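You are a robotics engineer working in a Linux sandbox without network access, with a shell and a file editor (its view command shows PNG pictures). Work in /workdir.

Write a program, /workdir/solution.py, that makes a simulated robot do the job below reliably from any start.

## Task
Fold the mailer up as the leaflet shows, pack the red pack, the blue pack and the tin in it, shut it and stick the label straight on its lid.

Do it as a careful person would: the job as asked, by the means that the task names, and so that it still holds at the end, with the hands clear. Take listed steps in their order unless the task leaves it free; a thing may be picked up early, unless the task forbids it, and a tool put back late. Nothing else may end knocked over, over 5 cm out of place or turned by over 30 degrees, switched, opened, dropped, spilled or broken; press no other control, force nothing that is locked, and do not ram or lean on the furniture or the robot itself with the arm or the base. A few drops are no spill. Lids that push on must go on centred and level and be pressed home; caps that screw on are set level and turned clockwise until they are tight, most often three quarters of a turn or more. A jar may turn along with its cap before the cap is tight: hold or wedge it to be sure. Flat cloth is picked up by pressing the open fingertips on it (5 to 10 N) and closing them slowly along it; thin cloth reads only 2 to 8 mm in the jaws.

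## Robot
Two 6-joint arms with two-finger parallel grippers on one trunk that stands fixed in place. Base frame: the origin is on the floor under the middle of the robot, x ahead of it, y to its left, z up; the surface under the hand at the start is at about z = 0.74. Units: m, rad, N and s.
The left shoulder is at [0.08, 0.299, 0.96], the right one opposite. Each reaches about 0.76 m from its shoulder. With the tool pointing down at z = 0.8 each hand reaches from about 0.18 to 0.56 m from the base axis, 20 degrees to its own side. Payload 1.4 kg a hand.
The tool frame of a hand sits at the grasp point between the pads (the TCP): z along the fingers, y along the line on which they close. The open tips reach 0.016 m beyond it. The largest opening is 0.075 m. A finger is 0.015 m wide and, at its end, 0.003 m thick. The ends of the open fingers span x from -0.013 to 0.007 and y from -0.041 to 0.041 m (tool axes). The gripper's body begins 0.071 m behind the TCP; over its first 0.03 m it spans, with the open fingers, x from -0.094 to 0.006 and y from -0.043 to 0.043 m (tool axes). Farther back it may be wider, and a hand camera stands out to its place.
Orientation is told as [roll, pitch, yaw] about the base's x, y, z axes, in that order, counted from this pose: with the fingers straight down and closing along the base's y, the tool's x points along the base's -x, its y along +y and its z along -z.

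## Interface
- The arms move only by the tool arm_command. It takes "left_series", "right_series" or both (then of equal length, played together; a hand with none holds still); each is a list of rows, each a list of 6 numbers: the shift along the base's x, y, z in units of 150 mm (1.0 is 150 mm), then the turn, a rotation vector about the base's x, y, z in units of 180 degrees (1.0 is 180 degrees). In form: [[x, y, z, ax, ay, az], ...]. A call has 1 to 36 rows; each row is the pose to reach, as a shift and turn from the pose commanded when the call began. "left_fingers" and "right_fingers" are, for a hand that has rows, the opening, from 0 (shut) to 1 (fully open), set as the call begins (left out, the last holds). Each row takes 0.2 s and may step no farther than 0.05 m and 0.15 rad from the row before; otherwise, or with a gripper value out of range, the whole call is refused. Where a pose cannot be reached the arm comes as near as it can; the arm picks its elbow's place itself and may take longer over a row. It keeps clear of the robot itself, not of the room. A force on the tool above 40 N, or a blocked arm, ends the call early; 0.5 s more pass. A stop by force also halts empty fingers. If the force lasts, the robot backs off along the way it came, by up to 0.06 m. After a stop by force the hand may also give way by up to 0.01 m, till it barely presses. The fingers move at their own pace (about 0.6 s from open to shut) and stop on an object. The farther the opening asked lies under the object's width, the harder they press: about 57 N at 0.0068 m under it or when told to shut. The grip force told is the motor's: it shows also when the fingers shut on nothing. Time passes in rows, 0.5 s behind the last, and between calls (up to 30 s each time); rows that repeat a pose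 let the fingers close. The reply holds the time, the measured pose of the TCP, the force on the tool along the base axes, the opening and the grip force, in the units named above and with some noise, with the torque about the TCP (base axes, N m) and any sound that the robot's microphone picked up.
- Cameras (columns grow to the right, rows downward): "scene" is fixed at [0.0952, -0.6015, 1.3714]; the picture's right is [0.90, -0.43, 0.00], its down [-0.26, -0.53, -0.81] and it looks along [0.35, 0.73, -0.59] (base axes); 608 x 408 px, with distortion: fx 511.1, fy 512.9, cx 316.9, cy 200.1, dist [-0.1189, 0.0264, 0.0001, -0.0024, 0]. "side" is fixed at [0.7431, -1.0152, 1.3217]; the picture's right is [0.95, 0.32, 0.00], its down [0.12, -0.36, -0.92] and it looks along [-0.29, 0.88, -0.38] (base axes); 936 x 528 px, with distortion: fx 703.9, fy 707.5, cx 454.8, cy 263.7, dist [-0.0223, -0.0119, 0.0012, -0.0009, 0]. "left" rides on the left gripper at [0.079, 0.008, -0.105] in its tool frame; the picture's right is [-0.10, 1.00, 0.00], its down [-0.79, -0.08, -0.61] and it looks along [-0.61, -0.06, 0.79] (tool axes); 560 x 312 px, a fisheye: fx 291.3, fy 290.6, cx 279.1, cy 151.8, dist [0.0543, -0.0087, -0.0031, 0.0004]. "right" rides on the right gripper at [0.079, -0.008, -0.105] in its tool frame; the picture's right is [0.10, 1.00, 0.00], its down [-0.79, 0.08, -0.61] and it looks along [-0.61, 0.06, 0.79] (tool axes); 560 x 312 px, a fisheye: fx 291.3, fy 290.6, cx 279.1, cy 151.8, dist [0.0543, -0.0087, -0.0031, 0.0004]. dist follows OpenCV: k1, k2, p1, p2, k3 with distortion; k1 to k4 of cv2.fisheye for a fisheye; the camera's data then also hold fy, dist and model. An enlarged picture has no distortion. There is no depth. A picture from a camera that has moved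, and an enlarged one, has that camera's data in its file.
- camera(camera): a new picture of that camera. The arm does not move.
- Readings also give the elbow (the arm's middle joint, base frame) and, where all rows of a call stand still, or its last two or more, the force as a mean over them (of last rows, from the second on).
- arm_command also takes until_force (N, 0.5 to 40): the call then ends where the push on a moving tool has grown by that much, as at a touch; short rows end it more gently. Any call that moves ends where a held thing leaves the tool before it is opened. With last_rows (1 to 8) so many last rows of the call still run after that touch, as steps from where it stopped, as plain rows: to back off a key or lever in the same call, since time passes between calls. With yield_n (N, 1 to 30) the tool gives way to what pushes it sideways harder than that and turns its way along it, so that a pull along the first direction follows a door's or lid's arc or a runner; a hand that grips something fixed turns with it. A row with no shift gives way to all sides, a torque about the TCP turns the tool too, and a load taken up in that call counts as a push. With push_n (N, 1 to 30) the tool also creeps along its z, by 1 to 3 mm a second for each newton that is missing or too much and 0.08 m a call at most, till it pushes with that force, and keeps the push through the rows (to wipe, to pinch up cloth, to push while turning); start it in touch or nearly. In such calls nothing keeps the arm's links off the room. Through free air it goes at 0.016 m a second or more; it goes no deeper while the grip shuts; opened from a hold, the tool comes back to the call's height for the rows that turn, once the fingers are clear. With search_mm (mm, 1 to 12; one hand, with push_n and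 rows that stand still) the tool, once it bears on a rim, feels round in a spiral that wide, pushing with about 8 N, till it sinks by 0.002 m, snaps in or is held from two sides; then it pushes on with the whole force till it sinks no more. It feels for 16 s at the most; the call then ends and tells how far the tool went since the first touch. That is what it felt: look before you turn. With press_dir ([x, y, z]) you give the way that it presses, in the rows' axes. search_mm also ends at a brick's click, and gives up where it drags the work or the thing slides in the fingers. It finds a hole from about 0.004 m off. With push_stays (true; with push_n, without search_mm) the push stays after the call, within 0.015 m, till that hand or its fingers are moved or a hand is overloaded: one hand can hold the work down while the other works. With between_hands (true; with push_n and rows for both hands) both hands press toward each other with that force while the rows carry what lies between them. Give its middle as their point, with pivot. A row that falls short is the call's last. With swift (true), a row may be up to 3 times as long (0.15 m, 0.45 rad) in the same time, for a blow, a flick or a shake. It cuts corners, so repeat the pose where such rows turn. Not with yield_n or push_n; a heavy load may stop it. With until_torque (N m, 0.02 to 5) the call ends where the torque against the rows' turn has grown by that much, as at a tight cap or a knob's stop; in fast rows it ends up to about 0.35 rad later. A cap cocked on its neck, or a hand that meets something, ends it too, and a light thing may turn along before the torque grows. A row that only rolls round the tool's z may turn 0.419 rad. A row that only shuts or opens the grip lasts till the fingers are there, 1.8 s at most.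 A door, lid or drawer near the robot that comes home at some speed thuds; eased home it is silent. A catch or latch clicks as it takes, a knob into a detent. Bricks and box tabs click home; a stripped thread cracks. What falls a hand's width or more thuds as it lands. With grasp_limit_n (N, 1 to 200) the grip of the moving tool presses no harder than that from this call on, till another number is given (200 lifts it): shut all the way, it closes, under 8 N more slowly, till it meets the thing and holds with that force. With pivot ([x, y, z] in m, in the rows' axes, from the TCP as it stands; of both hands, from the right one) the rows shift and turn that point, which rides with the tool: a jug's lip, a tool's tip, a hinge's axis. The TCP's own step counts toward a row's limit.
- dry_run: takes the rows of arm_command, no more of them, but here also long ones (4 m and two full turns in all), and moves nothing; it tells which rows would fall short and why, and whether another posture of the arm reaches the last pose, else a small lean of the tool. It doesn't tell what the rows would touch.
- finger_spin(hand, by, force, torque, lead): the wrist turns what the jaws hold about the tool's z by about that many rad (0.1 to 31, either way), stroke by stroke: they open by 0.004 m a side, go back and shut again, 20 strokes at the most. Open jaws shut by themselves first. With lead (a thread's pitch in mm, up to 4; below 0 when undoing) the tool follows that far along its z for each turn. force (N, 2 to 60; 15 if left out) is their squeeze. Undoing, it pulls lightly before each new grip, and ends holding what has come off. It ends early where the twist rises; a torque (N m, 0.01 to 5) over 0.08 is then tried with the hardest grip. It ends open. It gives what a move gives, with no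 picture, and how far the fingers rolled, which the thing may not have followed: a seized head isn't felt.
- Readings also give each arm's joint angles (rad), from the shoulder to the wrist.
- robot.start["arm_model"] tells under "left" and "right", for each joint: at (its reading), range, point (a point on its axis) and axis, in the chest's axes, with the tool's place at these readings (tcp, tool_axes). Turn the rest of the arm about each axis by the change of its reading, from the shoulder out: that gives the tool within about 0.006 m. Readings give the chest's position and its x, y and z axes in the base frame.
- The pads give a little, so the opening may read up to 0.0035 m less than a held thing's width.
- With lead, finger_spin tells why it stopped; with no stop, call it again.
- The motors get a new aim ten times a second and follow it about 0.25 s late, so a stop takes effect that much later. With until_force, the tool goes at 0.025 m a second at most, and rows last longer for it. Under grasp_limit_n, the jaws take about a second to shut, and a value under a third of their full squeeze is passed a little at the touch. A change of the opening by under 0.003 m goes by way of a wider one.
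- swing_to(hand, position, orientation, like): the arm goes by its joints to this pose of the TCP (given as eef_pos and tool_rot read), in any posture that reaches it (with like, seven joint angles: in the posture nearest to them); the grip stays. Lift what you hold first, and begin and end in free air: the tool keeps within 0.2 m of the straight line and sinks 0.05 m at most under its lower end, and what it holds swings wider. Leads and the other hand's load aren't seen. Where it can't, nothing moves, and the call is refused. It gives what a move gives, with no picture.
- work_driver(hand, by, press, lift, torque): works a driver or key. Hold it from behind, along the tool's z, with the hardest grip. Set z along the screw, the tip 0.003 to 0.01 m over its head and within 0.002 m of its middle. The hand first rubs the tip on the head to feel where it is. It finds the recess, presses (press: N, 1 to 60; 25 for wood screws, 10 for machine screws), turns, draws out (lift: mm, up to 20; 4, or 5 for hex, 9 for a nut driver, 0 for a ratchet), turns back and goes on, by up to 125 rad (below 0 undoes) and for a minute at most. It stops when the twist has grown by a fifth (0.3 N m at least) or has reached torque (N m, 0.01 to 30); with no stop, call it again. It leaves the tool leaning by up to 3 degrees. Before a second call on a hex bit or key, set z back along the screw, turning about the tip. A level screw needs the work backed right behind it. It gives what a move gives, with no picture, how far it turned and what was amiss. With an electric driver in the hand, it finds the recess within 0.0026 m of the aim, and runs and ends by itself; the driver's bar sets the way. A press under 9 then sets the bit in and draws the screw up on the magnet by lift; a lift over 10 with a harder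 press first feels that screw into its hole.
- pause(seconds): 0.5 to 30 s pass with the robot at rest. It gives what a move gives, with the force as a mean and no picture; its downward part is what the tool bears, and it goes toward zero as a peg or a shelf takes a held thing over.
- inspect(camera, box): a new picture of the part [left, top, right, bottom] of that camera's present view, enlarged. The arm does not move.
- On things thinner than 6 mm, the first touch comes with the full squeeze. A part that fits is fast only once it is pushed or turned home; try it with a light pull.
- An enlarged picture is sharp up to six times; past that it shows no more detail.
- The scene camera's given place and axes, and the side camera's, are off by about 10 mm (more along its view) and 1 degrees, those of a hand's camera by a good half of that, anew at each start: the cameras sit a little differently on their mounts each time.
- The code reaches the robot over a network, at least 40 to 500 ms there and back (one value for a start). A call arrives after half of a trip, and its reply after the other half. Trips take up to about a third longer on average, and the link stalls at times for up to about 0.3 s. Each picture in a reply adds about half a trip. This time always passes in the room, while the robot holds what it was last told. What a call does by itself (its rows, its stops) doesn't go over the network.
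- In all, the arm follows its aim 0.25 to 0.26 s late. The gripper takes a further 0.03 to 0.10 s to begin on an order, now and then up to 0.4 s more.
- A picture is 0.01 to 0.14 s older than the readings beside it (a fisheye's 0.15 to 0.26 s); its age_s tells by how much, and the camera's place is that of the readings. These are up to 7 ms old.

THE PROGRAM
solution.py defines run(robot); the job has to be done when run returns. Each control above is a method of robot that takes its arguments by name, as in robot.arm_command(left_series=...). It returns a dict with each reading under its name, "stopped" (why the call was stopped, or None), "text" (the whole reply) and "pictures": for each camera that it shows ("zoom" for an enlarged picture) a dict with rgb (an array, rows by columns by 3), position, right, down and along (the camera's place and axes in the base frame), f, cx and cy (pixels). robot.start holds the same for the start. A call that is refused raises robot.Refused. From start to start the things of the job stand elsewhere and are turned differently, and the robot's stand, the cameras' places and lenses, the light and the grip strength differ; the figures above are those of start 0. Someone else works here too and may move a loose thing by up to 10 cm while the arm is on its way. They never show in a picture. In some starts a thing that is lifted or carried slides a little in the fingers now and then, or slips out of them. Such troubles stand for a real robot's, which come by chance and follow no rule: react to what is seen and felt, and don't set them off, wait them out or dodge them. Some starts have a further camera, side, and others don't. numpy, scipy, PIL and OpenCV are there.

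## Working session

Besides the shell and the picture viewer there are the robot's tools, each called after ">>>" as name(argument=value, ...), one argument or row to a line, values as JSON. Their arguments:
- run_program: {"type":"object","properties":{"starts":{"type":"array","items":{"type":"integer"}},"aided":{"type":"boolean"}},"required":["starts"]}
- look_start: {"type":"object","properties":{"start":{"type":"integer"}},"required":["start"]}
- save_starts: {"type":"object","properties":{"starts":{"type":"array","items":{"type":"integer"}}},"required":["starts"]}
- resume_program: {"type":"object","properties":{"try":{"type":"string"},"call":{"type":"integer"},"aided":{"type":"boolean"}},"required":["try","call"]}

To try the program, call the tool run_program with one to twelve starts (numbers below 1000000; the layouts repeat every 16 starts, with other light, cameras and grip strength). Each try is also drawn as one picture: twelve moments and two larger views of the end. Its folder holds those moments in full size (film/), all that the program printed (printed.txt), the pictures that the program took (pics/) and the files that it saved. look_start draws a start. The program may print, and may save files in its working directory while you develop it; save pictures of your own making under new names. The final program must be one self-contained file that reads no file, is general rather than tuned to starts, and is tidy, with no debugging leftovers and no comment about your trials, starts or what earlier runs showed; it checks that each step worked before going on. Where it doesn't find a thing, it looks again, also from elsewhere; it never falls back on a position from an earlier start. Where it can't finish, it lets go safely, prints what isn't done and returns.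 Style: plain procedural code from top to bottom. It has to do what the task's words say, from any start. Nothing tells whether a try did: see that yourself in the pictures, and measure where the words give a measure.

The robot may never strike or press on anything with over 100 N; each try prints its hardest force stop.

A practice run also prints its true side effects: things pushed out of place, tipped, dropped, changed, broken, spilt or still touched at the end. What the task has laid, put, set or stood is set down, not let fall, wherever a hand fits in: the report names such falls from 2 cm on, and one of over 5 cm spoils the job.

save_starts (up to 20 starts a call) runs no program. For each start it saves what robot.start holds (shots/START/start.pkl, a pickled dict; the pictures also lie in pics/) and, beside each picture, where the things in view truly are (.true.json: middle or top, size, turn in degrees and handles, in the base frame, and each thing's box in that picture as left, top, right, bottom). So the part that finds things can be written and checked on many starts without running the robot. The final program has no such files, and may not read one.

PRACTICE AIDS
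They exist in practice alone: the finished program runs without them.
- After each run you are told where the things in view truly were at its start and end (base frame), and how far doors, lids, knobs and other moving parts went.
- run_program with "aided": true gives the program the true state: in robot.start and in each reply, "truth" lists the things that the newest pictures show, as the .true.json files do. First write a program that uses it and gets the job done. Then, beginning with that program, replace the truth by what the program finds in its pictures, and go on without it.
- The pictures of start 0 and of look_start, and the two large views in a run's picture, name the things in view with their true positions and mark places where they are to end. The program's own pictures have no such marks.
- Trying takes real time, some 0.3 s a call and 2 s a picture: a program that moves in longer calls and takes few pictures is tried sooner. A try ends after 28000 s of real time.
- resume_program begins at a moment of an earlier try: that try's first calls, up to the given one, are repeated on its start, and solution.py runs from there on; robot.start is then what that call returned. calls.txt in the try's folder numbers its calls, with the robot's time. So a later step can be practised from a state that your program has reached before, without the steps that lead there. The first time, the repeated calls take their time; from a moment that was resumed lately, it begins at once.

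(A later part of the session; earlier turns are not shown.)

```bash
cd /workdir; cat src/a_core.py
```

```text
"""Fold a roll-end mailer, pack it, shut it and label it."""
import cv2
import numpy as np
from scipy.optimize import least_squares
from scipy.spatial.transform import Rotation

HANDS = ('left', 'right')
TABLE = 0.74
HALF = 0.0015                                # half the card's thickness
DOWN = np.diag([-1.0, 1.0, -1.0])            # the tool's axes with the fingers straight down
UP = np.array([0.0, 0.0, 1.0])
JOINTS = [0, 1, 3, 4, 5, 6]                  # the readings that belong to real joints
TIP = np.array([0.0005, 0.0, 0.016])         # the middle of the fingers' ends, in the tool frame
DEAD_BAND = np.radians([0.28, 0.7, 0.55, 0.45, 0.4, 0.35])
STIFFNESS = np.array([52, 75, 70, 21, 11, 10])   # of the joints, in N m per rad
S = {}                                       # all that is known of the robot and the scene


class Trouble(Exception):
    """A step that did not work."""


# ---------------------------------------------------------------- geometry

def turn(axis, degrees):
    return Rotation.from_rotvec(np.radians(degrees) * np.asarray(axis, float)).as_matrix()


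def rx(degrees):
    return turn([1, 0, 0], degrees)


def ry(degrees):
    return turn([0, 1, 0], degrees)


def rz(degrees):
    return turn([0, 0, 1], degrees)


def pose(R, p):
    T = np.eye(4)
    T[:3, :3], T[:3, 3] = R, p
    return T


def shift(p):
    return pose(np.eye(3), p)


def inv(T):
    return pose(T[:3, :3].T, -T[:3, :3].T @ T[:3, 3])


def app(T, points):
    return np.asarray(points, float) @ T[:3, :3].T + T[:3, 3]


def unit(v):
    return np.asarray(v, float) / (np.linalg.norm(v, axis=-1, keepdims=True) + 1e-12)


def nudge(x, about):
    """A small shift x[:3] and turn x[3:] about a point."""
    R = Rotation.from_rotvec(x[3:]).as_matrix()
    return pose(R, about - R @ about + x[:3])


def between(A, B):
    """The shift and the rotation vector that lead from pose(s) A to pose(s) B."""
    R = B[..., :3, :3] @ np.swapaxes(A[..., :3, :3], -1, -2)
    turns = Rotation.from_matrix(R.reshape(-1, 3, 3)).as_rotvec().reshape(R.shape[:-1])
    return np.concatenate([B[..., :3, 3] - A[..., :3, 3], turns], -1)


def blend(A, B, t):
    return nudge(t * between(A, B), A[:3, 3]) @ A


def heading(T):
    return np.degrees(np.arctan2(T[1, 0], T[0, 0]))


def wrap(degrees, period=360):
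    return (degrees + period / 2) % period - period / 2


# ---------------------------------------------------------------- arms

def make_arm(start, hand):
    """The arm's model; its errors are zero until it is calibrated."""
    m, chest = start['arm_model'][hand], np.array(start['chest position'])
    axis = unit(np.array(m['axis'])[JOINTS])
    arm = dict(at=np.array(m['at'])[JOINTS], range=np.array(m['range'])[JOINTS], axis=axis,
               point=np.array(m['point'])[JOINTS] + chest, skew=np.array([np.cross(np.eye(3), a) for a in axis]),
               tcp=pose(Rotation.from_matrix(np.array(m['tool_axes']).T).as_matrix(), m['tcp'] + chest),
               base=np.eye(4), offset=np.zeros(6), sag=np.zeros(6), tip=shift(TIP), lead=np.zeros(6),
               push=np.zeros(3), opening=0.075, load=np.zeros((0, 4)))
    arm['sent'] = read_pose(start, hand)
    arm['mount'] = inv(arm['sent'] @ arm['tip']) @ camera_pose(start['pictures'][hand])
    arm['aim'] = arm['at'].copy()
    return arm


def read_pose(reply, hand):
    return pose(Rotation.from_euler('xyz', reply[hand + '_tool_rot']).as_matrix() @ DOWN, reply[hand + '_eef_pos'])


def chain(arm, q):
    """For joint angles (..., 6): the TCP pose, and each joint's axis and a point on it."""
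    q = np.asarray(q)
    T = np.broadcast_to(np.eye(4), q.shape[:-1] + (4, 4))
    axes, points = [], []
    for i in range(6):
        a, K, p = (q[..., i] - arm['at'][i])[..., None, None], arm['skew'][i], arm['point'][i]
        axes.append(T[..., :3, :3] @ arm['axis'][i])
        points.append(T[..., :3, :3] @ p + T[..., :3, 3])
        step = np.zeros(T.shape)
        step[..., :3, :3] = np.eye(3) + np.sin(a) * K + (1 - np.cos(a)) * (K @ K)
        step[..., :3, 3], step[..., 3, 3] = p - step[..., :3, :3] @ p, 1
        T = T @ step
    return T @ arm['tcp'], np.stack(axes, -2), np.stack(points, -2)


def gravity_load(arm, q):
    """Roughly the torque that the arm's own weight puts on each joint."""
    T, axes, p = chain(arm, q)
    wrist, grip = (T @ [-0.044, 0, -0.165, 1])[..., :3], (T @ [-0.04, 0, -0.095, 1])[..., :3]
    middles = np.stack([p[..., 0, :], (p[..., 1, :] + p[..., 2, :]) / 2, (p[..., 2, :] + p[..., 3, :]) / 2,
                        p[..., 4, :], wrist, grip], -2)
    beyond = np.triu(np.ones((6, 6))) * [0, 1.4, 1.0, 0.45, 0.4, 0.7]
    lever = beyond @ middles - beyond.sum(1)[:, None] * p
    return (np.cross(lever, [0, 0, -9.81]) * axes).sum(-1)


def tip_pose(arm, q):
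    """Where the fingertips truly are at these joint readings."""
    return arm['base'] @ chain(arm, q + arm['offset'] + arm['sag'] * gravity_load(arm, q))[0] @ arm['tip']


def solve_chain(arm, goal, q, rounds=40):
    """Joint angles for TCP pose(s), and how far they fall short."""
    q = np.broadcast_to(q, goal.shape[:-2] + (6,)).copy()
    weight = np.array([1, 1, 1, 0.2, 0.2, 0.2])
    low, high = arm['range'][:, 0] - 0.3, arm['range'][:, 1] + 0.3
    low[2] = 0.35
    for _ in range(rounds):
        T, axes, points = chain(arm, q)
        miss = between(T, goal) * weight
        if np.abs(miss).max() < 2e-5:
            break
        Jt = np.concatenate([np.cross(axes, T[..., None, :3, 3] - points), axes], -1) * weight
        step = np.linalg.solve(Jt @ np.swapaxes(Jt, -1, -2) + 1e-4 * np.eye(6), Jt @ miss[..., None])[..., 0]
        q = np.clip(q + step * np.minimum(1, 0.4 / (np.abs(step).max(-1, keepdims=True) + 1e-9)), low, high)
    return q, np.linalg.norm(miss, axis=-1)


def solve(hand, goal, q=None):
    """Joint readings that put the fingertips at the pose(s), and the room left to the joints' ends (rad)."""
    arm = S[hand]
    q, miss = solve_chain(arm, inv(arm['base']) @ np.asarray(goal) @ inv(arm['tip']),
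                          np.array([0.5, 0.5, 1.7, 0.6, 1.57, 0.0]) if q is None else q)
    q = q - arm['offset'] - arm['sag'] * gravity_load(arm, q)
    room = np.minimum(np.minimum(q - arm['range'][:, 0], arm['range'][:, 1] - q).min(-1), q[..., 2] - 0.45)
    return q, np.where(miss < 1e-3, room, -0.5 - 10 * miss)


def joints(hand):
    """The present joint readings, sharpened by the finer reading of the tool's pose."""
    reply = S['reply']
    return solve_chain(S[hand], read_pose(reply, hand), np.array(reply[hand + '_joint angles'])[JOINTS], 3)[0]


def where(hand):
    arm, q = S[hand], joints(hand)
    felt = np.array(S['reply'][hand + '_ft_force']) * arm['push'].any()
    return tip_pose(arm, q + 0.4 * arm['sag'] * joint_load(arm, q, felt))


def aimed(hand):
    return tip_pose(S[hand], S[hand]['aim'])


def send(commands, **options):
    """Play rows of joint commands; a stop or a row out of reach is Trouble."""
    series = {h: np.concatenate([[S[h]['sent']], chain(S[h], np.array(q))[0]]) for h, q in commands.items()}
    rows = {h: [] for h in series}
    for i in range(len(next(iter(commands.values())))):
        steps = np.array([between(T[i], T[i + 1]) for T in series.values()])
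        parts = 1 + int(max(np.linalg.norm(steps[:, :3], axis=1).max() / 0.049,
                            np.linalg.norm(steps[:, 3:], axis=1).max() / 0.148))
        for h, T in series.items():
            rows[h] += [blend(T[i], T[i + 1], (k + 1) / parts) for k in range(parts)]
    for first in range(0, len(next(iter(rows.values()))), 36):
        call = dict(options)
        for h in rows:
            part = np.array(rows[h][first:first + 36])
            call[h + '_series'] = (between(S[h]['sent'], part) / ([0.15] * 3 + [np.pi] * 3)).tolist()
            call[h + '_fingers'] = float(np.clip(S[h]['opening'] / 0.075, 0, 1))
            S[h]['sent'] = part[-1]
        reply = S['reply'] = S['robot'].arm_command(**call)
        short = [f'{key}: {reply[key]}' for key in reply if 'out of reach' in key]
        if reply['stopped'] or short:
            for h in rows:
                S[h].update(sent=read_pose(reply, h), aim=joints(h), lead=np.zeros(6), push=np.zeros(3))
            raise Trouble(f"the arm stopped ({reply['stopped'] or short[0]})")


def joint_load(arm, q, force):
    """The joint torques of a force at the fingertips."""
    T, axes, points = chain(arm, q)
    return np.cross(axes, app(T, TIP) - points) @ force


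def follow(tracks, pushes=None, wait=0, **options):
    """Run along joint tracks. Each command leads by the joint's dead band and by what it gives under the push."""
    commands = {}
    for h, track in tracks.items():
        arm, commands[h] = S[h], []
        for i in list(range(len(track))) + [-1] * wait:
            arm['lead'] = np.clip(arm['lead'] + 4 * (track[i] - arm['aim']), -DEAD_BAND, DEAD_BAND)
            arm['aim'], arm['push'] = track[i], pushes[h][i] if pushes else arm['push']
            q = arm['aim'] + arm['lead'] + joint_load(arm, arm['aim'], arm['push']) / STIFFNESS
            commands[h].append(np.clip(q, arm['range'][:, 0] + 0.003, arm['range'][:, 1] - 0.003))
    send(commands, **options)


def with_force(step):
    return step if isinstance(step, tuple) else (step, np.zeros(3))


def move(paths, speed=0.1, spin=0.6, **options):
    """Take the fingertips of one or both hands straight through lists of poses, or of (pose, force to push with)."""
    last = {h: (aimed(h), S[h]['push']) for h in paths}
    rows, pushes = {h: [] for h in paths}, {h: [] for h in paths}
    for i in range(max(map(len, paths.values()))):
        goal = {h: with_force(path[min(i, len(path) - 1)]) for h, path in paths.items()}
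        steps = np.array([np.r_[between(last[h][0], goal[h][0]), goal[h][1] - last[h][1]] for h in paths])
        count = 1 + int(5 * (np.linalg.norm(steps.reshape(-1, 3, 3), axis=2) / [speed, spin, 20]).max())
        for h in paths:
            rows[h] += [blend(last[h][0], goal[h][0], (k + 1) / count) for k in range(count)]
            pushes[h] += list(np.linspace(last[h][1], goal[h][1], count + 1)[1:])
        last = goal
    tracks = {}
    for h in paths:
        tracks[h], room = solve(h, rows[h], S[h]['aim'])
        if room.min() < -0.1:
            raise Trouble(f'the {h} hand cannot reach {rows[h][room.argmin()][:3, 3].round(3)}')
    follow(tracks, pushes, **options)


def settle(hands, within=0.0012, rounds=3):
    """In free air, correct the commands until the fingertips are where they are aimed."""
    for _ in range(rounds):
        commands = {}
        for h in hands:
            arm = S[h]
            if np.linalg.norm(between(where(h), aimed(h))[:3]) > within:
                miss = arm['aim'] - joints(h)
                pull = np.clip((arm['lead'] + miss) * np.sign(miss), 0.7 * DEAD_BAND, 3 * DEAD_BAND) * np.sign(miss)
                arm['lead'] = np.where(np.abs(miss) > 0.0015, pull, arm['lead'])
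                commands[h] = [np.clip(arm['aim'] + arm['lead'], arm['range'][:, 0] + 0.003, arm['range'][:, 1] - 0.003)]
        if not commands:
            break
        send(commands)


def fingers(openings, **options):
    for h, opening in openings.items():
        S[h]['opening'] = opening
    follow({h: [S[h]['aim']] for h in openings}, wait=2, **options)


# ---------------------------------------------------------------- cameras

def camera_pose(picture):
    R = Rotation.from_matrix(np.array([picture['right'], picture['down'], picture['along']], float).T)
    return pose(R.as_matrix(), picture['position'])


def look(camera):
    """A new picture, with the camera's calibrated pose under 'pose'."""
    picture = S['robot'].camera(camera=camera)['pictures'][camera]
    picture['camera'] = camera
    picture['joints'] = {h: joints(h) for h in HANDS}
    picture['widths'] = {h: S['reply'][h + '_width'] for h in HANDS}
    if camera in HANDS:
        picture['pose'] = where(camera) @ S[camera]['mount']
    else:
        picture['pose'] = S['fixed'].setdefault(camera, camera_pose(picture))
    return picture


def project(picture, points, C=None):
    X = app(inv(picture['pose'] if C is None else C), points)
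    if picture.get('model') == 'fisheye':
        r = np.hypot(X[..., 0], X[..., 1]) + 1e-12
        t = np.arctan2(r, X[..., 2])
        scale = t * np.polyval(list(picture['dist'])[::-1] + [1], np.minimum(t * t, 2.5)) / r
        x, y = X[..., 0] * scale, X[..., 1] * scale
    else:
        k1, k2, p1, p2, k3 = picture.get('dist', np.zeros(5))
        x, y = X[..., 0] / np.maximum(X[..., 2], 1e-3), X[..., 1] / np.maximum(X[..., 2], 1e-3)
        r2 = np.minimum(x * x + y * y, 1.0)
        scale = 1 + r2 * (k1 + r2 * (k2 + r2 * k3))
        x, y = x * scale + 2 * p1 * x * y + p2 * (r2 + 2 * x * x), y * scale + p1 * (r2 + 2 * y * y) + 2 * p2 * x * y
    return np.stack([picture['f'] * x + picture['cx'], picture.get('fy', picture['f']) * y + picture['cy']], -1)


def in_view(picture, pixels, margin=3):
    return ((pixels > margin) & (pixels < np.array(picture['rgb'].shape[1::-1]) - 1 - margin)).all(-1)


def sample(image, pixels):
    pixels = pixels.astype(np.float32)
    return cv2.remap(image, pixels[..., 0], pixels[..., 1], cv2.INTER_LINEAR, borderMode=cv2.BORDER_REPLICATE)


def smooth(picture):
    if 'smooth' not in picture:
        picture['smooth'] = cv2.GaussianBlur(picture['rgb'].astype(np.float32), (0, 0), 0.7)
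    return picture['smooth']


def level_grid(low, high, cell, z):
    """Points of a level plane, with x along the rows and y along the columns."""
    x, y = np.meshgrid(np.arange(low[0], high[0], cell), np.arange(low[1], high[1], cell), indexing='ij')
    return np.stack([x, y, np.full(x.shape, z)], -1)


def plan_view(picture, grid):
    """The picture's colours at a grid of points, and which of them it sees."""
    pixels = project(picture, grid)
    return sample(smooth(picture), pixels), in_view(picture, pixels)
```

```bash
cd /workdir; cat src/e_tools.py src/e_wares.py src/f_fold.py; cat solution.py
```

```text
# ---------------------------------------------------------------- getting about

def at(hand, u, v, w, yaw=0, back=0, out=0):
    """A fingertip pose in the mailer's frame (mm, degrees), mirrored for the right hand.

    With all angles zero the fingers point down and close along v, with the camera toward -u.
    After the yaw the wrist leans toward the lid by 'back' and to the hand's own side by 'out'."""
    s = side_of(hand)
    return S['box'] @ pose(rx(-s * out) @ ry(back) @ rz(s * yaw) @ DOWN, np.array([u, s * v, w]) / 1000)


def way(hand, u, v, w):
    """A vector of the mailer's frame, mirrored for the right hand, in base axes."""
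    return S['box'][:3, :3] @ [u, side_of(hand) * v, w]


def raised(T, height):
    return shift([0, 0, height]) @ T


def tipped(T, degrees):
    """The pose with the wrist leaning toward the camera's side."""
    return T @ pose(ry(-degrees), [0, 0, 0])


def touching(T, *directions):
    """Draw the pose back until the shut fingers' corners, not their middle, reach its place."""
    for d in directions:
        T = shift(-np.abs(d @ T[:3, :2]) @ [0.0055, 0.0025] * np.asarray(d)) @ T
    return T


def carried(panel, angles, pinned):
    """The motion of whatever clings to a panel, from the flat blank to these angles, while another is pinned."""
    frames = panel_frames(S['box'], angles)
    return S['box'] @ inv(frames[pinned]) @ frames[panel] @ inv(S['box'])


def least_clearance(hand, q):
    return np.min(list(clearances(hand, q, S[hand]['opening'], S['angles']).values()), 0)


def joint_track(postures, step):
    lengths = np.r_[0, np.cumsum(np.abs(np.diff(postures, axis=0) * [1.5, 1.5, 1.2, 1, 1, 0.7]).max(1) + 1e-9)]
    marks = lengths[-1] * (1 - np.cos(np.linspace(0.6, np.pi - 0.3, 3 + int(lengths[-1] / step)))) / 2
    marks = (marks - marks[0]) / (marks[-1] - marks[0]) * lengths[-1]
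    return np.array([np.interp(marks, lengths, column) for column in np.transpose(postures)]).T


def go(hand, T, opening=None):
    """Take a hand through free air to a pose, by way of up to two other postures."""
    arm, rng = S[hand], np.random.default_rng(0)
    arm['opening'] = arm['opening'] if opening is None else opening
    goal, room = solve(hand, T)
    if room < -0.08:
        raise Trouble(f'the {hand} hand cannot reach {T[:3, 3].round(3)}')
    ends = np.array([arm['aim'], goal])
    end_gaps, end_places = least_clearance(hand, ends) - 0.002, tip_pose(arm, ends)[:, :3, 3]

    def spare(postures):
        track = joint_track(postures, 0.07)
        away = np.linalg.norm(tip_pose(arm, track)[:, None, :3, 3] - end_places, axis=2)
        return (least_clearance(hand, track) - np.minimum(0.02, (end_gaps + 0.12 * away).min(1))).min()
    routes, best = [ends], (-np.inf, ends)
    for spread in (0.04, 0.08, 0.12, 0.17):
        offsets = spread * np.r_[[[0, 0, 1]], rng.uniform([-1, -0.3, 0.2], [0.4, 1, 1.2], (5, 3))] * [1, side_of(hand), 1]
        stops, room = solve(hand, [[shift(o) @ end for end in (aimed(hand), T)] for o in offsets], ends)
        for pair, fine in zip(stops, room > 0):
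            routes += [[ends[0], *pair[use], ends[1]] for use in ([0], [1], [0, 1]) if fine[use].all()]
    for route in routes:
        best = max(best, (spare(route), route), key=lambda entry: entry[0])
        if best[0] > 0:
            break
    print('   go', hand, len(best[1]), round(best[0] * 1000)) if best[0] < 0 else None  #DEV
    if best[0] < -0.018:
        raise Trouble(f'the {hand} hand has no free way to {T[:3, 3].round(3)}')
    follow({hand: joint_track(best[1], 0.16)[1:]})


def roomiest(hand, make, options, opening=0):
    """Of the paths that make(option) gives, the first with room to spare, or else the one with most."""
    best = (-np.inf, None)
    for option in options:
        path = make(option)
        poses, forces = zip(*map(with_force, path))
        q, room = solve(hand, poses)
        told = q + np.array([joint_load(S[hand], *pair) for pair in zip(q, forces)]) / STIFFNESS
        gaps = clearances(hand, np.r_[q, told], opening, S['angles'])
        spare = min(0.1 * room.min(), gaps['things'].min() - 0.005, gaps['pedestal'].min(), gaps['partner'].min())
        best = max(best, (spare, path), key=lambda entry: entry[0])
        if spare > 0.006:
            break
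    print('   roomiest', STEP[0], round(best[0] * 1000)) if best[0] < 0.006 else None  #DEV
    return best[1]


def hold(hand, poses, force=14, brace=0, opening=0):
    """Pin the mailer to the table with a hand's fingertips, in one of the poses."""
    T = roomiest(hand, lambda T: [(touching(T, -UP), -force * UP)], poses, opening)[0][0]
    go(hand, raised(T, 0.008), opening)
    settle([hand], 0.002, 1)
    move({hand: [raised(T, -0.001), (T, brace - 0.75 * force * UP)]}, speed=0.03)
    missing = np.clip(force - S['reply'][hand + '_ft_force'][2], -0.3 * force, 0.5 * force)
    move({hand: [(T, S[hand]['push'] - 0.8 * missing * UP)]})
    tell('  hold ' + tip(hand), [])  #DEV


def let_go(hand, height=0.012):
    T = aimed(hand)
    move({hand: [T, raised(T, height)]})


def against(hand, panel, angles, spot, lean, force=0, depth=0, face=-1):
    """Fingers on a panel's outer face (or its inner one) at a spot of the flat blank, and their force on it.

    The spot touches them 'depth' mm behind their ends."""
    frame, T = panel_frames(S['box'], {**S['angles'], **angles})[panel], at(hand, 0, 0, 0, *lean)
    T[:3, 3] = app(frame, [spot[0] / 1000, side_of(hand) * spot[1] / 1000, face * HALF])
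    T = touching(T, -face * frame[:3, 2]) @ shift([0, 0, depth / 1000])
    lowest = 2 * T[2, 3] - touching(T, -UP)[2, 3]
    return raised(T, max(0, TABLE - lowest)), -face * force * frame[:3, 2]


def lag(hand):
    """How far the fingertips are from where they are aimed."""
    return where(hand)[:3, 3] - aimed(hand)[:3, 3]


def pry(hand, panel, poses, inward, push, bends, pinned='floor'):
    """Lift a panel that lies flat through a list of bends, by the friction of a finger's side on its edge."""
    def make(T):
        motions = [carried(panel, bend, pinned) for bend in bends]
        return [(T, push - UP)] + [(M @ T, M[:3, :3] @ (push + 0.5 * UP)) for M in motions]
    path = roomiest(hand, make, [touching(T, inward, -UP) for T in poses])
    on_top = shift(0.012 * inward + 2 * HALF * UP) @ path[0][0]
    go(hand, raised(on_top, 0.007), 0)
    move({hand: [raised(on_top, -0.002)]}, speed=0.02)
    error = np.clip(where(hand)[2, 3] - on_top[2, 3], -0.002, 0.003)
    path = [(raised(T, error), force) for T, force in path]
    T = path[0][0]
    outside = shift(-0.007 * inward + 0.0005 * UP) @ T
    move({hand: [raised(on_top, 0.006), raised(outside, 0.008), outside]}, speed=0.04)
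    move({hand: [(T, 2.5 * inward), (T, 3 * inward - 5 * UP), (T, push - 5 * UP), path[0]]}, speed=0.02)
    tell('  engaged %.1f ' % (error * 1000) + tip(hand), [])  #DEV
    for i, step in enumerate(path[1:]):
        if lag(hand) @ unit(S[hand]['push']) > 0.018:
            break
        move({hand: [step]}, speed=0.07 if i else 0.02, spin=0.35)
        tell('  lifted ' + tip(hand)) if i == len(path) - 2 else None  #DEV
    move({hand: [shift(-0.016 * unit(S[hand]['push'])) @ aimed(hand)]})


def gripping(hand, panel, angles, spot, direction, camera=1):
    """Jaws astride a panel with their ends at a spot of the flat blank and the wrist in a direction from there."""
    wrist = way(hand, *rz(direction)[:, 0])
    beside = camera * way(hand, *rz(direction)[:, 1])
    flat = pose(np.c_[beside, np.cross(beside, wrist), -wrist], at(hand, *spot, 0)[:3, 3])
    return carried(panel, {**S['angles'], **angles}, 'floor') @ flat


def drawn_back(T, distance):
    return T @ shift([0, 0, -distance])


def brace(hand, u, v):
    """Change the sideways force of a hand that pins the mailer."""
    move({hand: [(aimed(hand), way(hand, u, v, S[hand]['push'][2]))]})
# ---------------------------------------------------------------- picking and placing

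def grasps(name, along, leans):
    """Fingertip poses on a thing, in the thing's frame."""
    half = S['things'][name][1]
    return [pose(rz(yaw), [0, 0, 0]) @ tipped(pose(DOWN, [along, 0, 0.007 - half[2]]), lean)
            for lean in leans for yaw in ((0, -45, 45, -90) if name == 'tin' else (0, 180))]


def pick(name, along=0.0, leans=(25, 35, 42)):
    """Pick a thing up with the left hand, and return the grasp."""
    for _ in range(6):
        place, half = S['things'][name]
        T = roomiest('left', lambda G: [place @ G], grasps(name, along, leans), 0.075)[0]
        go('left', drawn_back(T, 0.05), 0.075)
        locate(name)
        change = between(place, S['things'][name][0])
        if np.linalg.norm(change[:3]) > 0.02 or abs(change[5]) > 0.4:
            continue
        grasp = inv(place) @ T
        T = S['things'][name][0] @ grasp
        move({'left': [raised(T, 0.025), T]}, speed=0.07)
        settle(['left'], 0.002, 1)
        fingers({'left': 0}, grasp_limit_n=30)
        move({'left': [raised(T, 0.04)]})
        if holds(name):
            S['left']['load'] = np.c_[app(shift(TIP) @ inv(grasp), [[x, 0, 0.01] for x in (-0.022, 0.022)]), [0.025] * 2]
            del S['things'][name]
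            return grasp
        fingers({'left': 0.075}, grasp_limit_n=200)
    raise Trouble(f'the {name} could not be picked up')


def holds(name):
    return abs(S['reply']['left_width'] - (0.05 if name == 'tin' else 0.043)) < 0.006


def put_aside(name, place):
    step('aside')  #DEV
    half, grasp = S['things'][name][1], pick(name)
    T = roomiest('left', lambda yaw: [place @ pose(rz(yaw), [0, 0, 0]) @ grasp], (0, 180))[0]
    go('left', raised(T, 0.035))
    move({'left': [(T, -UP)]}, speed=0.06)
    fingers({'left': 0.065}, grasp_limit_n=200)
    S['left']['load'], S['things'][name] = np.zeros((0, 4)), (place, half)
    move({'left': [raised(T, 0.035)]})
# ---------------------------------------------------------------- the front and back walls

def letter(side):
    return side[0].upper()


def hold_floor(hand, side, brace=(0, 0)):
    stances = [at(side, -20, 75, 1.5, 0, -15, 30), at(side, 0, 75, 1.5, -90, 0, 30), at(side, 20, 75, 1.5, 180, 15, 30)]
    hold(hand, stances[:2 if S['angles'].get('back') else 3], 18, way(side, *brace, 0))


def stand_by(hand):
    go(hand, pose(rx(-15 * side_of(hand)) @ ry(-10) @ DOWN, [0.36, S['box'][1, 3] + 0.24 * side_of(hand), TABLE + 0.15]))


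def lift_ear(hand, side, wall):
    step(wall + ' pry')  #DEV
    ear, u = f'{wall} ear {letter(side)}', 78 if wall == 'back' else -78
    hold_floor(other(hand), other(side), (0, -4))
    stances = [at(side, u, 143.8, -1.5, yaw, back, 7) for yaw, back in ((0, -15), (0, -5), (0, 5), (180, 15), (180, 0))]
    pry(hand, ear, stances, way(side, 0, -1, 0), way(side, 0, -8, 0), [{ear: a} for a in (4, 20, 38)])
    S['angles'][ear] = 16


def ear_grip(side, wall, wall_angle, ear_angle, slant, camera=1):
    ear, end = f'{wall} ear {letter(side)}', 1 if wall == 'back' else -1
    return gripping(side, ear, {wall: wall_angle, ear: ear_angle}, (end * 85, 119), 90 - end * (90 - slant), camera)


def scoop(hand, side, T):
    """Slip the lower finger under a slightly raised flap, and pinch it."""
    go(hand, shift(way(side, 0, 0.04, 0.002)) @ T, 0.028)
    settle([hand])
    move({hand: [T]}, speed=0.04)
    fingers({hand: 0})


def release(hand, opening=0.03, distance=0.035):
    fingers({hand: opening})
    move({hand: [drawn_back(aimed(hand), distance)]})


def carry_by_ear(hand, side, wall, route):
    step(wall + ' carry')  #DEV

    def make(option):
        ends = [place @ inv(S['box']) @ ear_grip(side, wall, 0, 45, *option) for place in (S['box'], route[-1])]
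        return [ends[0], *(place @ inv(S['box']) @ ear_grip(side, wall, 0, 55, *option) for place in route)]
    path = roomiest(hand, make, [(slant, camera) for camera in (1, -1) for slant in (90, 100, 80, 110)])
    scoop(hand, side, path[0])
    let_go(other(hand), 0.04)
    move({hand: path}, speed=0.08)
    settle([hand], 0.003, 1)
    S['box'] = route[-1]
    release(hand)


def wall_grip(side, wall, angle):
    ear, end = f'{wall} ear {letter(side)}', 1 if wall == 'back' else -1
    angles = {wall: angle, ear: np.interp(angle, [95, 150], [0, -18])}
    return gripping(side, ear, angles, (end * 88, 119), 90 - end * 34, end)


def raise_wall(hand, wall, route):
    """A wall is too short a lever for its stiff crease, so it is turned by its ears, first one and then the other."""
    step(wall + ' first')  #DEV
    ear, second = f'{wall} ear {letter(hand)}', other(hand)
    scoop(hand, hand, ear_grip(hand, wall, 0, 45, 77))
    brace(second, 0, 0)
    move({hand: [(ear_grip(hand, wall, a, 45, 77), -3 * UP) for a in np.linspace(0, 62, 6)]})
    tell('  turned ' + tip(hand))  #DEV
    S['angles'].update({wall: 62, ear: 45})
    step(wall + ' second')  #DEV
    let_go(second)
    T = wall_grip(second, wall, 62)
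    go(second, shift(way(second, 0, 0.035, 0.01)) @ T, 0.03)
    settle([second], 0.002, 1)
    move({second: [T]}, speed=0.05)
    fingers({second: 0})
    tell('  taken ' + tip(second))  #DEV
    release(hand)
    stand_by(hand)
    step(wall + ' over')  #DEV
    for part in np.linspace(62, 155, 9)[1:].reshape(2, 4):
        move({second: [(wall_grip(second, wall, a), -5 * UP) for a in part]})
        tell('  over ' + tip(second))  #DEV
    snap()  #DEV
    S['reply'] = S['robot'].pause(seconds=5)
    move({second: [wall_grip(second, wall, a) for a in np.linspace(155, 88, 6)[1:]]})
    S['angles'].update({wall: 88, ear: 15})
    step(wall + ' carry')  #DEV
    move({second: [place @ inv(S['box']) @ aimed(second) for place in route]}, speed=0.06)
    S['box'] = route[-1]
    release(second, 0.03, 0.045)
exec(open('/workdir/dev/load.py').read())
def to(*g): return [blend(S['box'],lying(*g),t) for t in(.33,.66,1)]
def run(robot):
    dev(robot,'007_start12','cal');true_things(shot(12)[1].values());S['angles']={};S['things']['tin'][0][:3,:3]=np.eye(3)
    try:
        observe()
        for n,p in(('tin',(.60,.38)),('blue pack',(.51,.46)),('red pack',(.34,.48))): put_aside(n,shift([*p,TABLE+S['things'][n][1][2]]))
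        lift_ear('left','left','back');carry_by_ear('left','left','back',to(.35,.15,2));observe();mark('placed')
        hold_floor('right','right');raise_wall('left','back',to(.41,.11,6));observe();mark('back')
        lift_ear('left','left','front')
        raise_wall('left','front',to(.37,.12,-3));observe();snap();mark('front')
    except Trouble as e: print('TROUBLE',e);snap()
    worst()
```

```bash
cd /workdir; cat src/b_card.py src/c_calib.py src/d_shapes.py
```

```text
# ---------------------------------------------------------------- the mailer's shape
# Its frame: origin in the middle of the floor, u toward the lid, v to the left, w up.

def make_panels():
    """name: (parent, point on the crease, the crease's axis, outline), in mm on the flat blank."""
    def mirrored(half):
        return half + [(u, -v) for u, v in half[::-1]]
    ear = [(59.5, 92.5), (111.5, 92.5), (110, 119), (96.3, 143.8), (63.5, 143.8), (59.5, 139.8)]
    inner = [(53.3, 160.5), (50.7, 215.2), (40, 215.2), (37.5, 218), (21.5, 218), (19, 215.2)]
    panels = {
        'floor': (None, (0, 0), (1, 0), mirrored([(56.5, 95.8), (-56.5, 95.8)])),
        'front': ('floor', (-56.5, 0), (0, 1),
                  mirrored([(-56.5, 92.5), (-113.8, 92.5), (-113.8, 10.3), (-106.5, 7.3), (-103.7, 2)])),
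        'back': ('floor', (56.5, 0), (0, -1), mirrored([(114.3, 92.5), (56.5, 92.5)])),
        'lid': ('back', (114.3, 0), (0, -1), mirrored([(223.8, 84.3), (114.3, 84.3)])),
        'tuck': ('lid', (223.8, 0), (0, -1), mirrored([(275, 58), (272, 69), (264, 77), (253, 79.5), (223.8, 79.5)]))}
    for side, s in (('L', 1), ('R', -1)):
        for name, parent, v, shape in (
                ('front ear', 'front', 92.5, [(-u, v) for u, v in ear[::-1]]),
                ('back ear', 'back', 92.5, ear),
                ('outer', 'floor', 95.8, [(56, 95.8), (57.8, 99), (57.8, 153.8), (-57.8, 153.8), (-57.8, 99), (-56, 95.8)]),
                ('top', 'outer ' + side, 153.8, [(53.4, 153.8), (53.4, 160.5), (-53.4, 160.5), (-53.4, 153.8)]),
                ('inner', 'top ' + side, 160.5, inner + [(-u, v) for u, v in inner[::-1]]),
                ('wing', 'lid', 84.3, [(216.5, 84.3), (199, 132.5), (162.5, 132.5), (143, 120), (131, 110.5),
                                       (123, 101.5), (119, 93), (117, 84.3)])):
            panels[name + ' ' + side] = (parent, (0, s * v), (s, 0), [(a, s * b) for a, b in shape][::s])
    return panels


PANELS = make_panels()


def make_rim(step=4):
    """Points along all panels' outlines: place, outward normal, panel, and whether it is the blank's outer edge."""
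    shapes = [np.float32(panel[3]) for panel in PANELS.values()]
    rim = []
    for index, shape in enumerate(shapes):
        for a, b in zip(shape, np.roll(shape, -1, 0)):
            count, normal = int(np.linalg.norm(b - a) / step), unit([b[1] - a[1], a[0] - b[0]])
            for k in range(count):
                p = a + (k + 0.5) / count * (b - a)
                free = all(cv2.pointPolygonTest(other, (p + 3.5 * normal).tolist(), False) < 0 for other in shapes)
                rim.append((np.append(p, 0) / 1000, np.append(normal, 0), index, free))
    return [np.array(column) for column in zip(*rim)]


RIM, RIM_NORMAL, RIM_PANEL, RIM_FREE = make_rim()


def lying(x, y, degrees):
    return pose(rz(degrees), [x, y, TABLE + HALF])


def panel_frames(box, angles):
    """For each panel, the motion that takes it from the flat blank to its place."""
    frames = {'floor': box}
    for name, (parent, point, axis, _) in list(PANELS.items())[1:]:
        fold = np.radians(angles.get(name, 0)) * np.array([0, 0, 0, *axis, 0])
        frames[name] = frames[parent] @ nudge(fold, np.array([*point, 0]) / 1000)
    return frames


# ---------------------------------------------------------------- finding the blank

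def brownness(rgb):
    return np.log((rgb[..., 0] + 8) / (rgb[..., 2] + 8))


def match_blank(picture):
    """The blank's rough pose, from the brown patch that it makes on the table, and the share of it that is seen."""
    cell = 0.005
    grid = level_grid((0.0, -0.6), (1.0, 0.6), cell, TABLE)
    rgb, seen = plan_view(picture, grid)
    hue = (rgb[..., 1] - rgb[..., 2]) / np.maximum(rgb[..., 0] - rgb[..., 2], 1)
    brown = brownness(rgb)
    plain = np.percentile(brown[seen & (rgb[..., 1] > 90)], 40)
    card = np.clip((brown - plain - 0.15) / 0.15, 0, 1) * seen * (hue > 0.25) * (hue < 0.85)
    best = (-np.inf, None)
    for angle in range(0, 360, 3):
        stencil = np.zeros((121, 121), np.float32)
        for panel in PANELS.values():
            corners = np.array(panel[3]) @ rz(angle)[:2, :2].T / 1000 / cell + 60
            cv2.fillPoly(stencil, [np.int32(corners[:, ::-1] * 16)], 1.0, shift=4)
        weights = (2 * stencil - cv2.dilate(stencil, np.ones((9, 9)))) / stencil.sum()
        score = cv2.filter2D(card.astype(np.float32), -1, weights, borderType=cv2.BORDER_CONSTANT)
        if score.max() > best[0]:
            best = (score.max(), lying(*grid[np.unravel_index(score.argmax(), score.shape)][:2], angle))
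    return best[1], best[0]


def blank_edges(picture, C, box, reach):
    """Points of the flat blank's outline, the pixels where the picture shows them, and the edge's normals there."""
    points, outward = app(box, RIM[RIM_FREE]), RIM_NORMAL[RIM_FREE] @ box[:3, :3].T
    points[:, 2] -= HALF * np.sign(((C[:3, 3] - points) * outward).sum(1))
    pixels = project(picture, points, C)
    along = project(picture, points + 1e-3 * np.cross([0, 0, 1], outward), C) - pixels
    normals = unit(along[:, ::-1] * [-1, 1])
    steps = np.arange(-reach - 6, reach + 6.1, 0.5)
    profile = sample(smooth(picture), pixels[:, None] + steps[:, None] * normals[:, None])
    brown, rise = brownness(profile), np.gradient(profile[..., 2], axis=1)[:, 12:-12]
    score = rise * np.clip((brown[:, :-24] - brown[:, 20:-4] - 0.08) / 0.1, 0, 1)
    i, k = np.arange(len(score)), np.clip(score.argmax(1), 1, score.shape[1] - 2)
    before, peak, after = rise[i, k - 1], rise[i, k], rise[i, k + 1]
    found = steps[12 + k] + np.clip(0.25 * (before - after) / (before - 2 * peak + after - 1e-6), -0.5, 0.5)
    hits = pixels + found[:, None] * normals
    good = (score[i, k] > 2.0) & in_view(picture, hits)
    return points[good], hits[good], normals[good]


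def sight_blank(picture, box, reaches):
    """The camera pose from which a blank at 'box' looks as in this picture, the fit's weights, and its support."""
    start, x = picture['pose'], np.zeros(6)
    for reach in reaches:
        points, hits, normals = blank_edges(picture, nudge(x, start[:3, 3]) @ start, box, reach)

        def misses(x):
            off = project(picture, points, nudge(x, start[:3, 3]) @ start) - hits
            return np.r_[(off * normals).sum(1), x * reach / ([0.1] * 3 + [0.4] * 3)]
        fit = least_squares(misses, x, loss='cauchy', f_scale=reach / 5, x_scale=[0.001] * 3 + [0.005] * 3, max_nfev=12)
        x = fit.x
    weights = np.linalg.cholesky(np.linalg.inv(np.linalg.inv(fit.jac.T @ fit.jac + np.eye(6))
                                               + np.diag([0.0005] * 3 + [0.0015] * 3) ** 2)).T
    return nudge(x, start[:3, 3]) @ start, weights, int((np.abs(fit.fun[:-6]) < 0.6).sum())
# ---------------------------------------------------------------- calibration

def side_of(hand):
    return 1 if hand == 'left' else -1


def other(hand):
    return 'right' if hand == 'left' else 'left'


def swing(goals, rate=0.9):
    """Go to joint readings along straight lines in joint space."""
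    count = 2 + int(5 * max(np.abs(q - S[h]['aim']).max() for h, q in goals.items()) / rate)
    follow({h: np.linspace(S[h]['aim'], q, count)[1:] for h, q in goals.items()})


def parked(hand):
    return solve(hand, pose(rz(-20 * side_of(hand)) @ DOWN, [0.3, 0.38 * side_of(hand), 0.96]))[0]


def find_blank():
    """The blank's rough pose from a fixed camera, or failing that from a hand's."""
    for camera in [c for c in ('scene', 'side') if c in S['robot'].start['pictures']] + list(HANDS):
        box, share = match_blank(look(camera))
        if share > 0.5:
            return box
    raise Trouble('the flat mailer was not found')


def survey_postures(hand, box, count):
    """Widely different postures, well above all things, from which the hand's camera sees much of the blank."""
    s, rng = side_of(hand), np.random.default_rng(0)
    goals = np.array([pose(rz(-s * rng.uniform(-50, 130)) @ ry(rng.uniform(-40, 25)) @ rx(rng.uniform(-45, 45)) @ DOWN,
                           [rng.uniform(0.27, 0.52), s * rng.uniform(-0.08, 0.26), TABLE + rng.uniform(0.11, 0.15)])
                      for _ in range(500)])
    q, room = solve(hand, goals)
    picture, rim = S['robot'].start['pictures'][hand], app(box, RIM[RIM_FREE])
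    pixels = np.array([project(picture, rim, goal @ S[hand]['mount']) for goal in goals])
    seen = (in_view(picture, pixels, 15) & (pixels[..., 1] < 230)).mean(1) * (room > 0.12) * (q[:, 2] < 2.2)
    q = q[np.argsort(-seen)[:90]]
    chosen = [S[hand]['aim']]
    for _ in range(count):
        gaps = np.linalg.norm((q[:, None] - chosen) * [2, 1, 1, 1, 1.5, 0.7], axis=2).min(1)
        chosen.append(q[gaps.argmax()])
    return sorted(chosen[1:], key=lambda posture: posture[5])


def fingertip_pixels(hand, pictures):
    """Where the open fingers' near corners stand in the hand's pictures."""
    gray = np.percentile([smooth(p).mean(2) for p in pictures], 60, axis=0).astype(np.float32)
    corners = np.array([[0.005, s * (pictures[0]['widths'][hand] / 2 + 0.0012), 0] for s in (-1, 1)])
    pixels = []
    for x0, y0 in np.int32(project(pictures[0], corners, S[hand]['mount'])) - 30:
        window = cv2.resize(gray[y0:y0 + 65, x0:x0 + 60], None, fx=4, fy=4, interpolation=cv2.INTER_CUBIC)
        level = 0.6 * np.percentile(window[-30:], 10) + 0.4 * np.median(window[:60])
        labels = cv2.connectedComponents(np.uint8(window < level))[1]
        rows, columns = np.nonzero(labels == np.bincount(labels[-1], minlength=2)[1:].argmax() + 1)
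        pixels.append([x0 + columns[rows < rows.min() + 12].mean() / 4 - 0.375, y0 + rows.min() / 4 - 0.5])
    return corners, np.array(pixels)


def set_errors(hand, x):
    """Put 25 error values into the arm's model: base, joint offsets, sag, camera mount and fingertips."""
    arm = S[hand]
    arm['base'] = nudge(x[:6], arm['point'][0])
    arm['offset'], arm['sag'] = x[6:12], np.r_[0, x[12:16], 0]
    arm['tip'] = shift(TIP + x[22:25])
    arm['mount'] = nudge(x[16:22], arm['told mount'][:3, 3]) @ arm['told mount']


def fit_arms():
    """Fit both arms' errors, and the places where the blank lay, to all sightings of it."""
    spread = np.r_[[0.004] * 3, [0.012] * 3, np.radians([0.7, 0.7, 1, 2, 2, 2.5]), np.radians([0.05, 0.08, 0.3, 0.5]),
                   [0.005] * 3, [0.007] * 3, [0.001] * 3]
    usual = np.r_[np.zeros(12), np.radians([0.03, 0.12, 0.5, 0.9]), np.zeros(9)]
    boxes = S['blank places']

    def misses(x):
        places = np.array([lying(*(p * [0.02, 0.02, 3] + [b[0, 3], b[1, 3], heading(b)]))
                           for p, b in zip(x[50:].reshape(-1, 3), boxes)])
        out = [x[:50], 0.2 * x[50:]]
        for hand, errors in zip(HANDS, x[:50].reshape(2, 25)):
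            set_errors(hand, usual + errors * spread)
            arm = S[hand]
            q, place, seen_from, weights = map(np.array, zip(*arm['sightings']))
            off = between(places[place] @ seen_from, tip_pose(arm, q) @ arm['mount'])
            out.append((weights @ off[..., None]).ravel())
            corners, pixels = arm['fingertips']
            out.append((project(S['robot'].start['pictures'][hand], corners, arm['mount']) - pixels).ravel() / 0.3)
        return np.concatenate(out), places
    fit = least_squares(lambda x: misses(x)[0], np.zeros(50 + 3 * len(boxes)), max_nfev=4)
    fit = least_squares(lambda x: misses(x)[0], fit.x, loss='soft_l1', f_scale=2.0, max_nfev=4)
    S['blank places'] = list(misses(fit.x)[1])
    S['box'] = S['blank places'][-1]
    S['fit'] = fit.x, fit.fun, spread, usual  #DEV


def add_sighting(hand, reaches):
    picture = look(hand)
    C, weights, support = sight_blank(picture, S['blank places'][-1], reaches)
    print(hand, 'support', support)  #DEV
    if support > 70:
        S[hand]['sightings'].append((picture['joints'][hand], len(S['blank places']) - 1,
                                     inv(S['blank places'][-1]) @ C, weights))
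    return picture


def calibrate():
    """Use the flat blank as a target to learn where each hand and its camera truly are."""
    swing({h: parked(h) for h in HANDS})
    S['blank places'] = [find_blank()]
    for hand in HANDS:
        arm, pictures = S[hand], []
        arm['sightings'], arm['told mount'] = [], arm['mount']
        for q in survey_postures(hand, S['blank places'][-1], 8):
            swing({hand: q})
            S['reply'] = S['robot'].pause(seconds=0.5)
            pictures.append(add_sighting(hand, (36, 18, 8, 4, 2)))
        arm['fingertips'] = fingertip_pixels(hand, pictures)
        swing({hand: parked(hand)})
    fit_arms()


def begin(robot):
    S.clear()
    S.update(robot=robot, reply=robot.start, fixed={}, angles={}, things={}, sounds=[])
    for hand in HANDS:
        S[hand] = make_arm(robot.start, hand)
# ---------------------------------------------------------------- clearances
# The arms are strings of balls (x, y, z, radius); things are blocks (pose, half sizes).

def beads(a, b, radius, count, end_radius=None):
    return np.linspace([*a, radius], [*b, radius if end_radius is None else end_radius], count) / 1000


FINGER = np.concatenate([beads((4.5, 1.3, 14.7), (2.5, 3.5, -12), 1.3, 6, 3.5), beads((1.5, 4.5, -19), (-5, 11, -52), 4.5, 4, 11),
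                         beads((-4, 1.3, 14.7), (-48, 4, -38), 1.3, 10, 4), beads((-58, 6, -46), (-86, 9, -58), 6, 3, 9),
                         beads((-8, 3, -4), (-35, 12, -55), 3, 5, 12)])
PALM = np.concatenate([beads((x, -27, -77), (x, 27, -77), 16, 3) for x in (-12, -45, -78)]
                      + [beads((-44, 0, -100), (-44, 0, -170), 31, 4), beads((0, 0, -122), (60, 0, -122), 9, 4),
                         beads((84, 0, -118), (84, 0, -118), 22, 1)])
PEDESTAL = (shift([0.05, 0, 0.86]), np.array([0.1, 0.45, 0.025]))
MAST = (shift([0, 0, 1.2]), np.array([0.04, 0.04, 0.35]))


def arm_balls(hand, q, opening):
    """Balls that cover the fingers, the hand and the arm at joint readings (..., 6)."""
    arm = S[hand]
    T, axes, p = chain(arm, q + arm['offset'] + arm['sag'] * gravity_load(arm, q))
    finger = FINGER + [0, opening / 2, 0, 0]
    local = np.concatenate([finger, finger * [1, -1, 1, 1], PALM * [1, 1 + 11 * opening, 1, 1], arm['load']])
    middles = [local[:, :3] @ np.swapaxes(T[..., :3, :3], -1, -2) + T[..., None, :3, 3]]
    forearm = p[..., 3, :] - p[..., 2, :]
    knee = p[..., 2, :] + 0.057 * forearm + 0.231 * np.cross(forearm, axes[..., 2, :])
    radii = [local[:, 3]]
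    for a, b, sizes in ((p[..., 4, :], p[..., 4, :] - 0.03 * axes[..., 4, :], [40, 38]),
                        (p[..., 3, :], knee, [54, 52, 48, 44] + [40] * 4), (p[..., 2, :], p[..., 1, :], [40] * 7)):
        middles.append(np.linspace(a, b, len(sizes), axis=-2))
        radii.append(np.array(sizes) / 1000)
    return app(arm['base'], np.concatenate(middles, -2)), np.concatenate(radii)


def block_gap(balls, block):
    beyond = np.abs(app(inv(block[0]), balls[0])) - block[1]
    return (np.linalg.norm(np.maximum(beyond, 0), axis=-1) + np.minimum(beyond.max(-1), 0) - balls[1]).min(-1)


def ball_gap(a, b):
    square = (a[0] ** 2).sum(-1)[..., None] + (b[0] ** 2).sum(-1)[..., None, :] - 2 * a[0] @ np.swapaxes(b[0], -1, -2)
    return (np.sqrt(np.maximum(square, 0)) - a[1][:, None] - b[1]).min((-1, -2))


def panel_gaps(balls, name, frame):
    """Each ball's distance from a panel."""
    local, outline = app(inv(frame), balls[0]), cv2.convexHull(np.float32(PANELS[name][3]))[:, 0] / 1000
    normals = unit((np.roll(outline, -1, 0) - outline)[:, ::-1] * [1, -1])
    beside, above = (local[..., :2] @ normals.T - (outline * normals).sum(1)).max(-1), np.abs(local[..., 2]) - HALF
    return np.hypot(np.maximum(beside, 0), np.maximum(above, 0)) - balls[1]


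def clearances(hand, q, opening, angles):
    """The arm's distances from the mailer, the table, other things and the robot itself, at joint readings (..., 6)."""
    balls, partner = arm_balls(hand, q, opening), S[other(hand)]
    frames = panel_frames(S['box'], angles)
    near = (balls[0][..., :-10, :], balls[1][:-10])
    told = partner['aim'] + joint_load(partner, partner['aim'], partner['push']) / STIFFNESS
    return dict(mailer=np.min([panel_gaps(near, name, frames[name]).min(-1) for name in PANELS], 0),
                table=(near[0][..., 2] - near[1]).min(-1) - TABLE,
                things=np.min([block_gap(near, block) for block in [MAST, *S['things'].values()]], 0),
                pedestal=block_gap(near, PEDESTAL) - 0.02,
                partner=np.min([ball_gap(balls, arm_balls(other(hand), posture, partner['opening']))
                                for posture in (partner['aim'], told)], 0) - 0.015)
```

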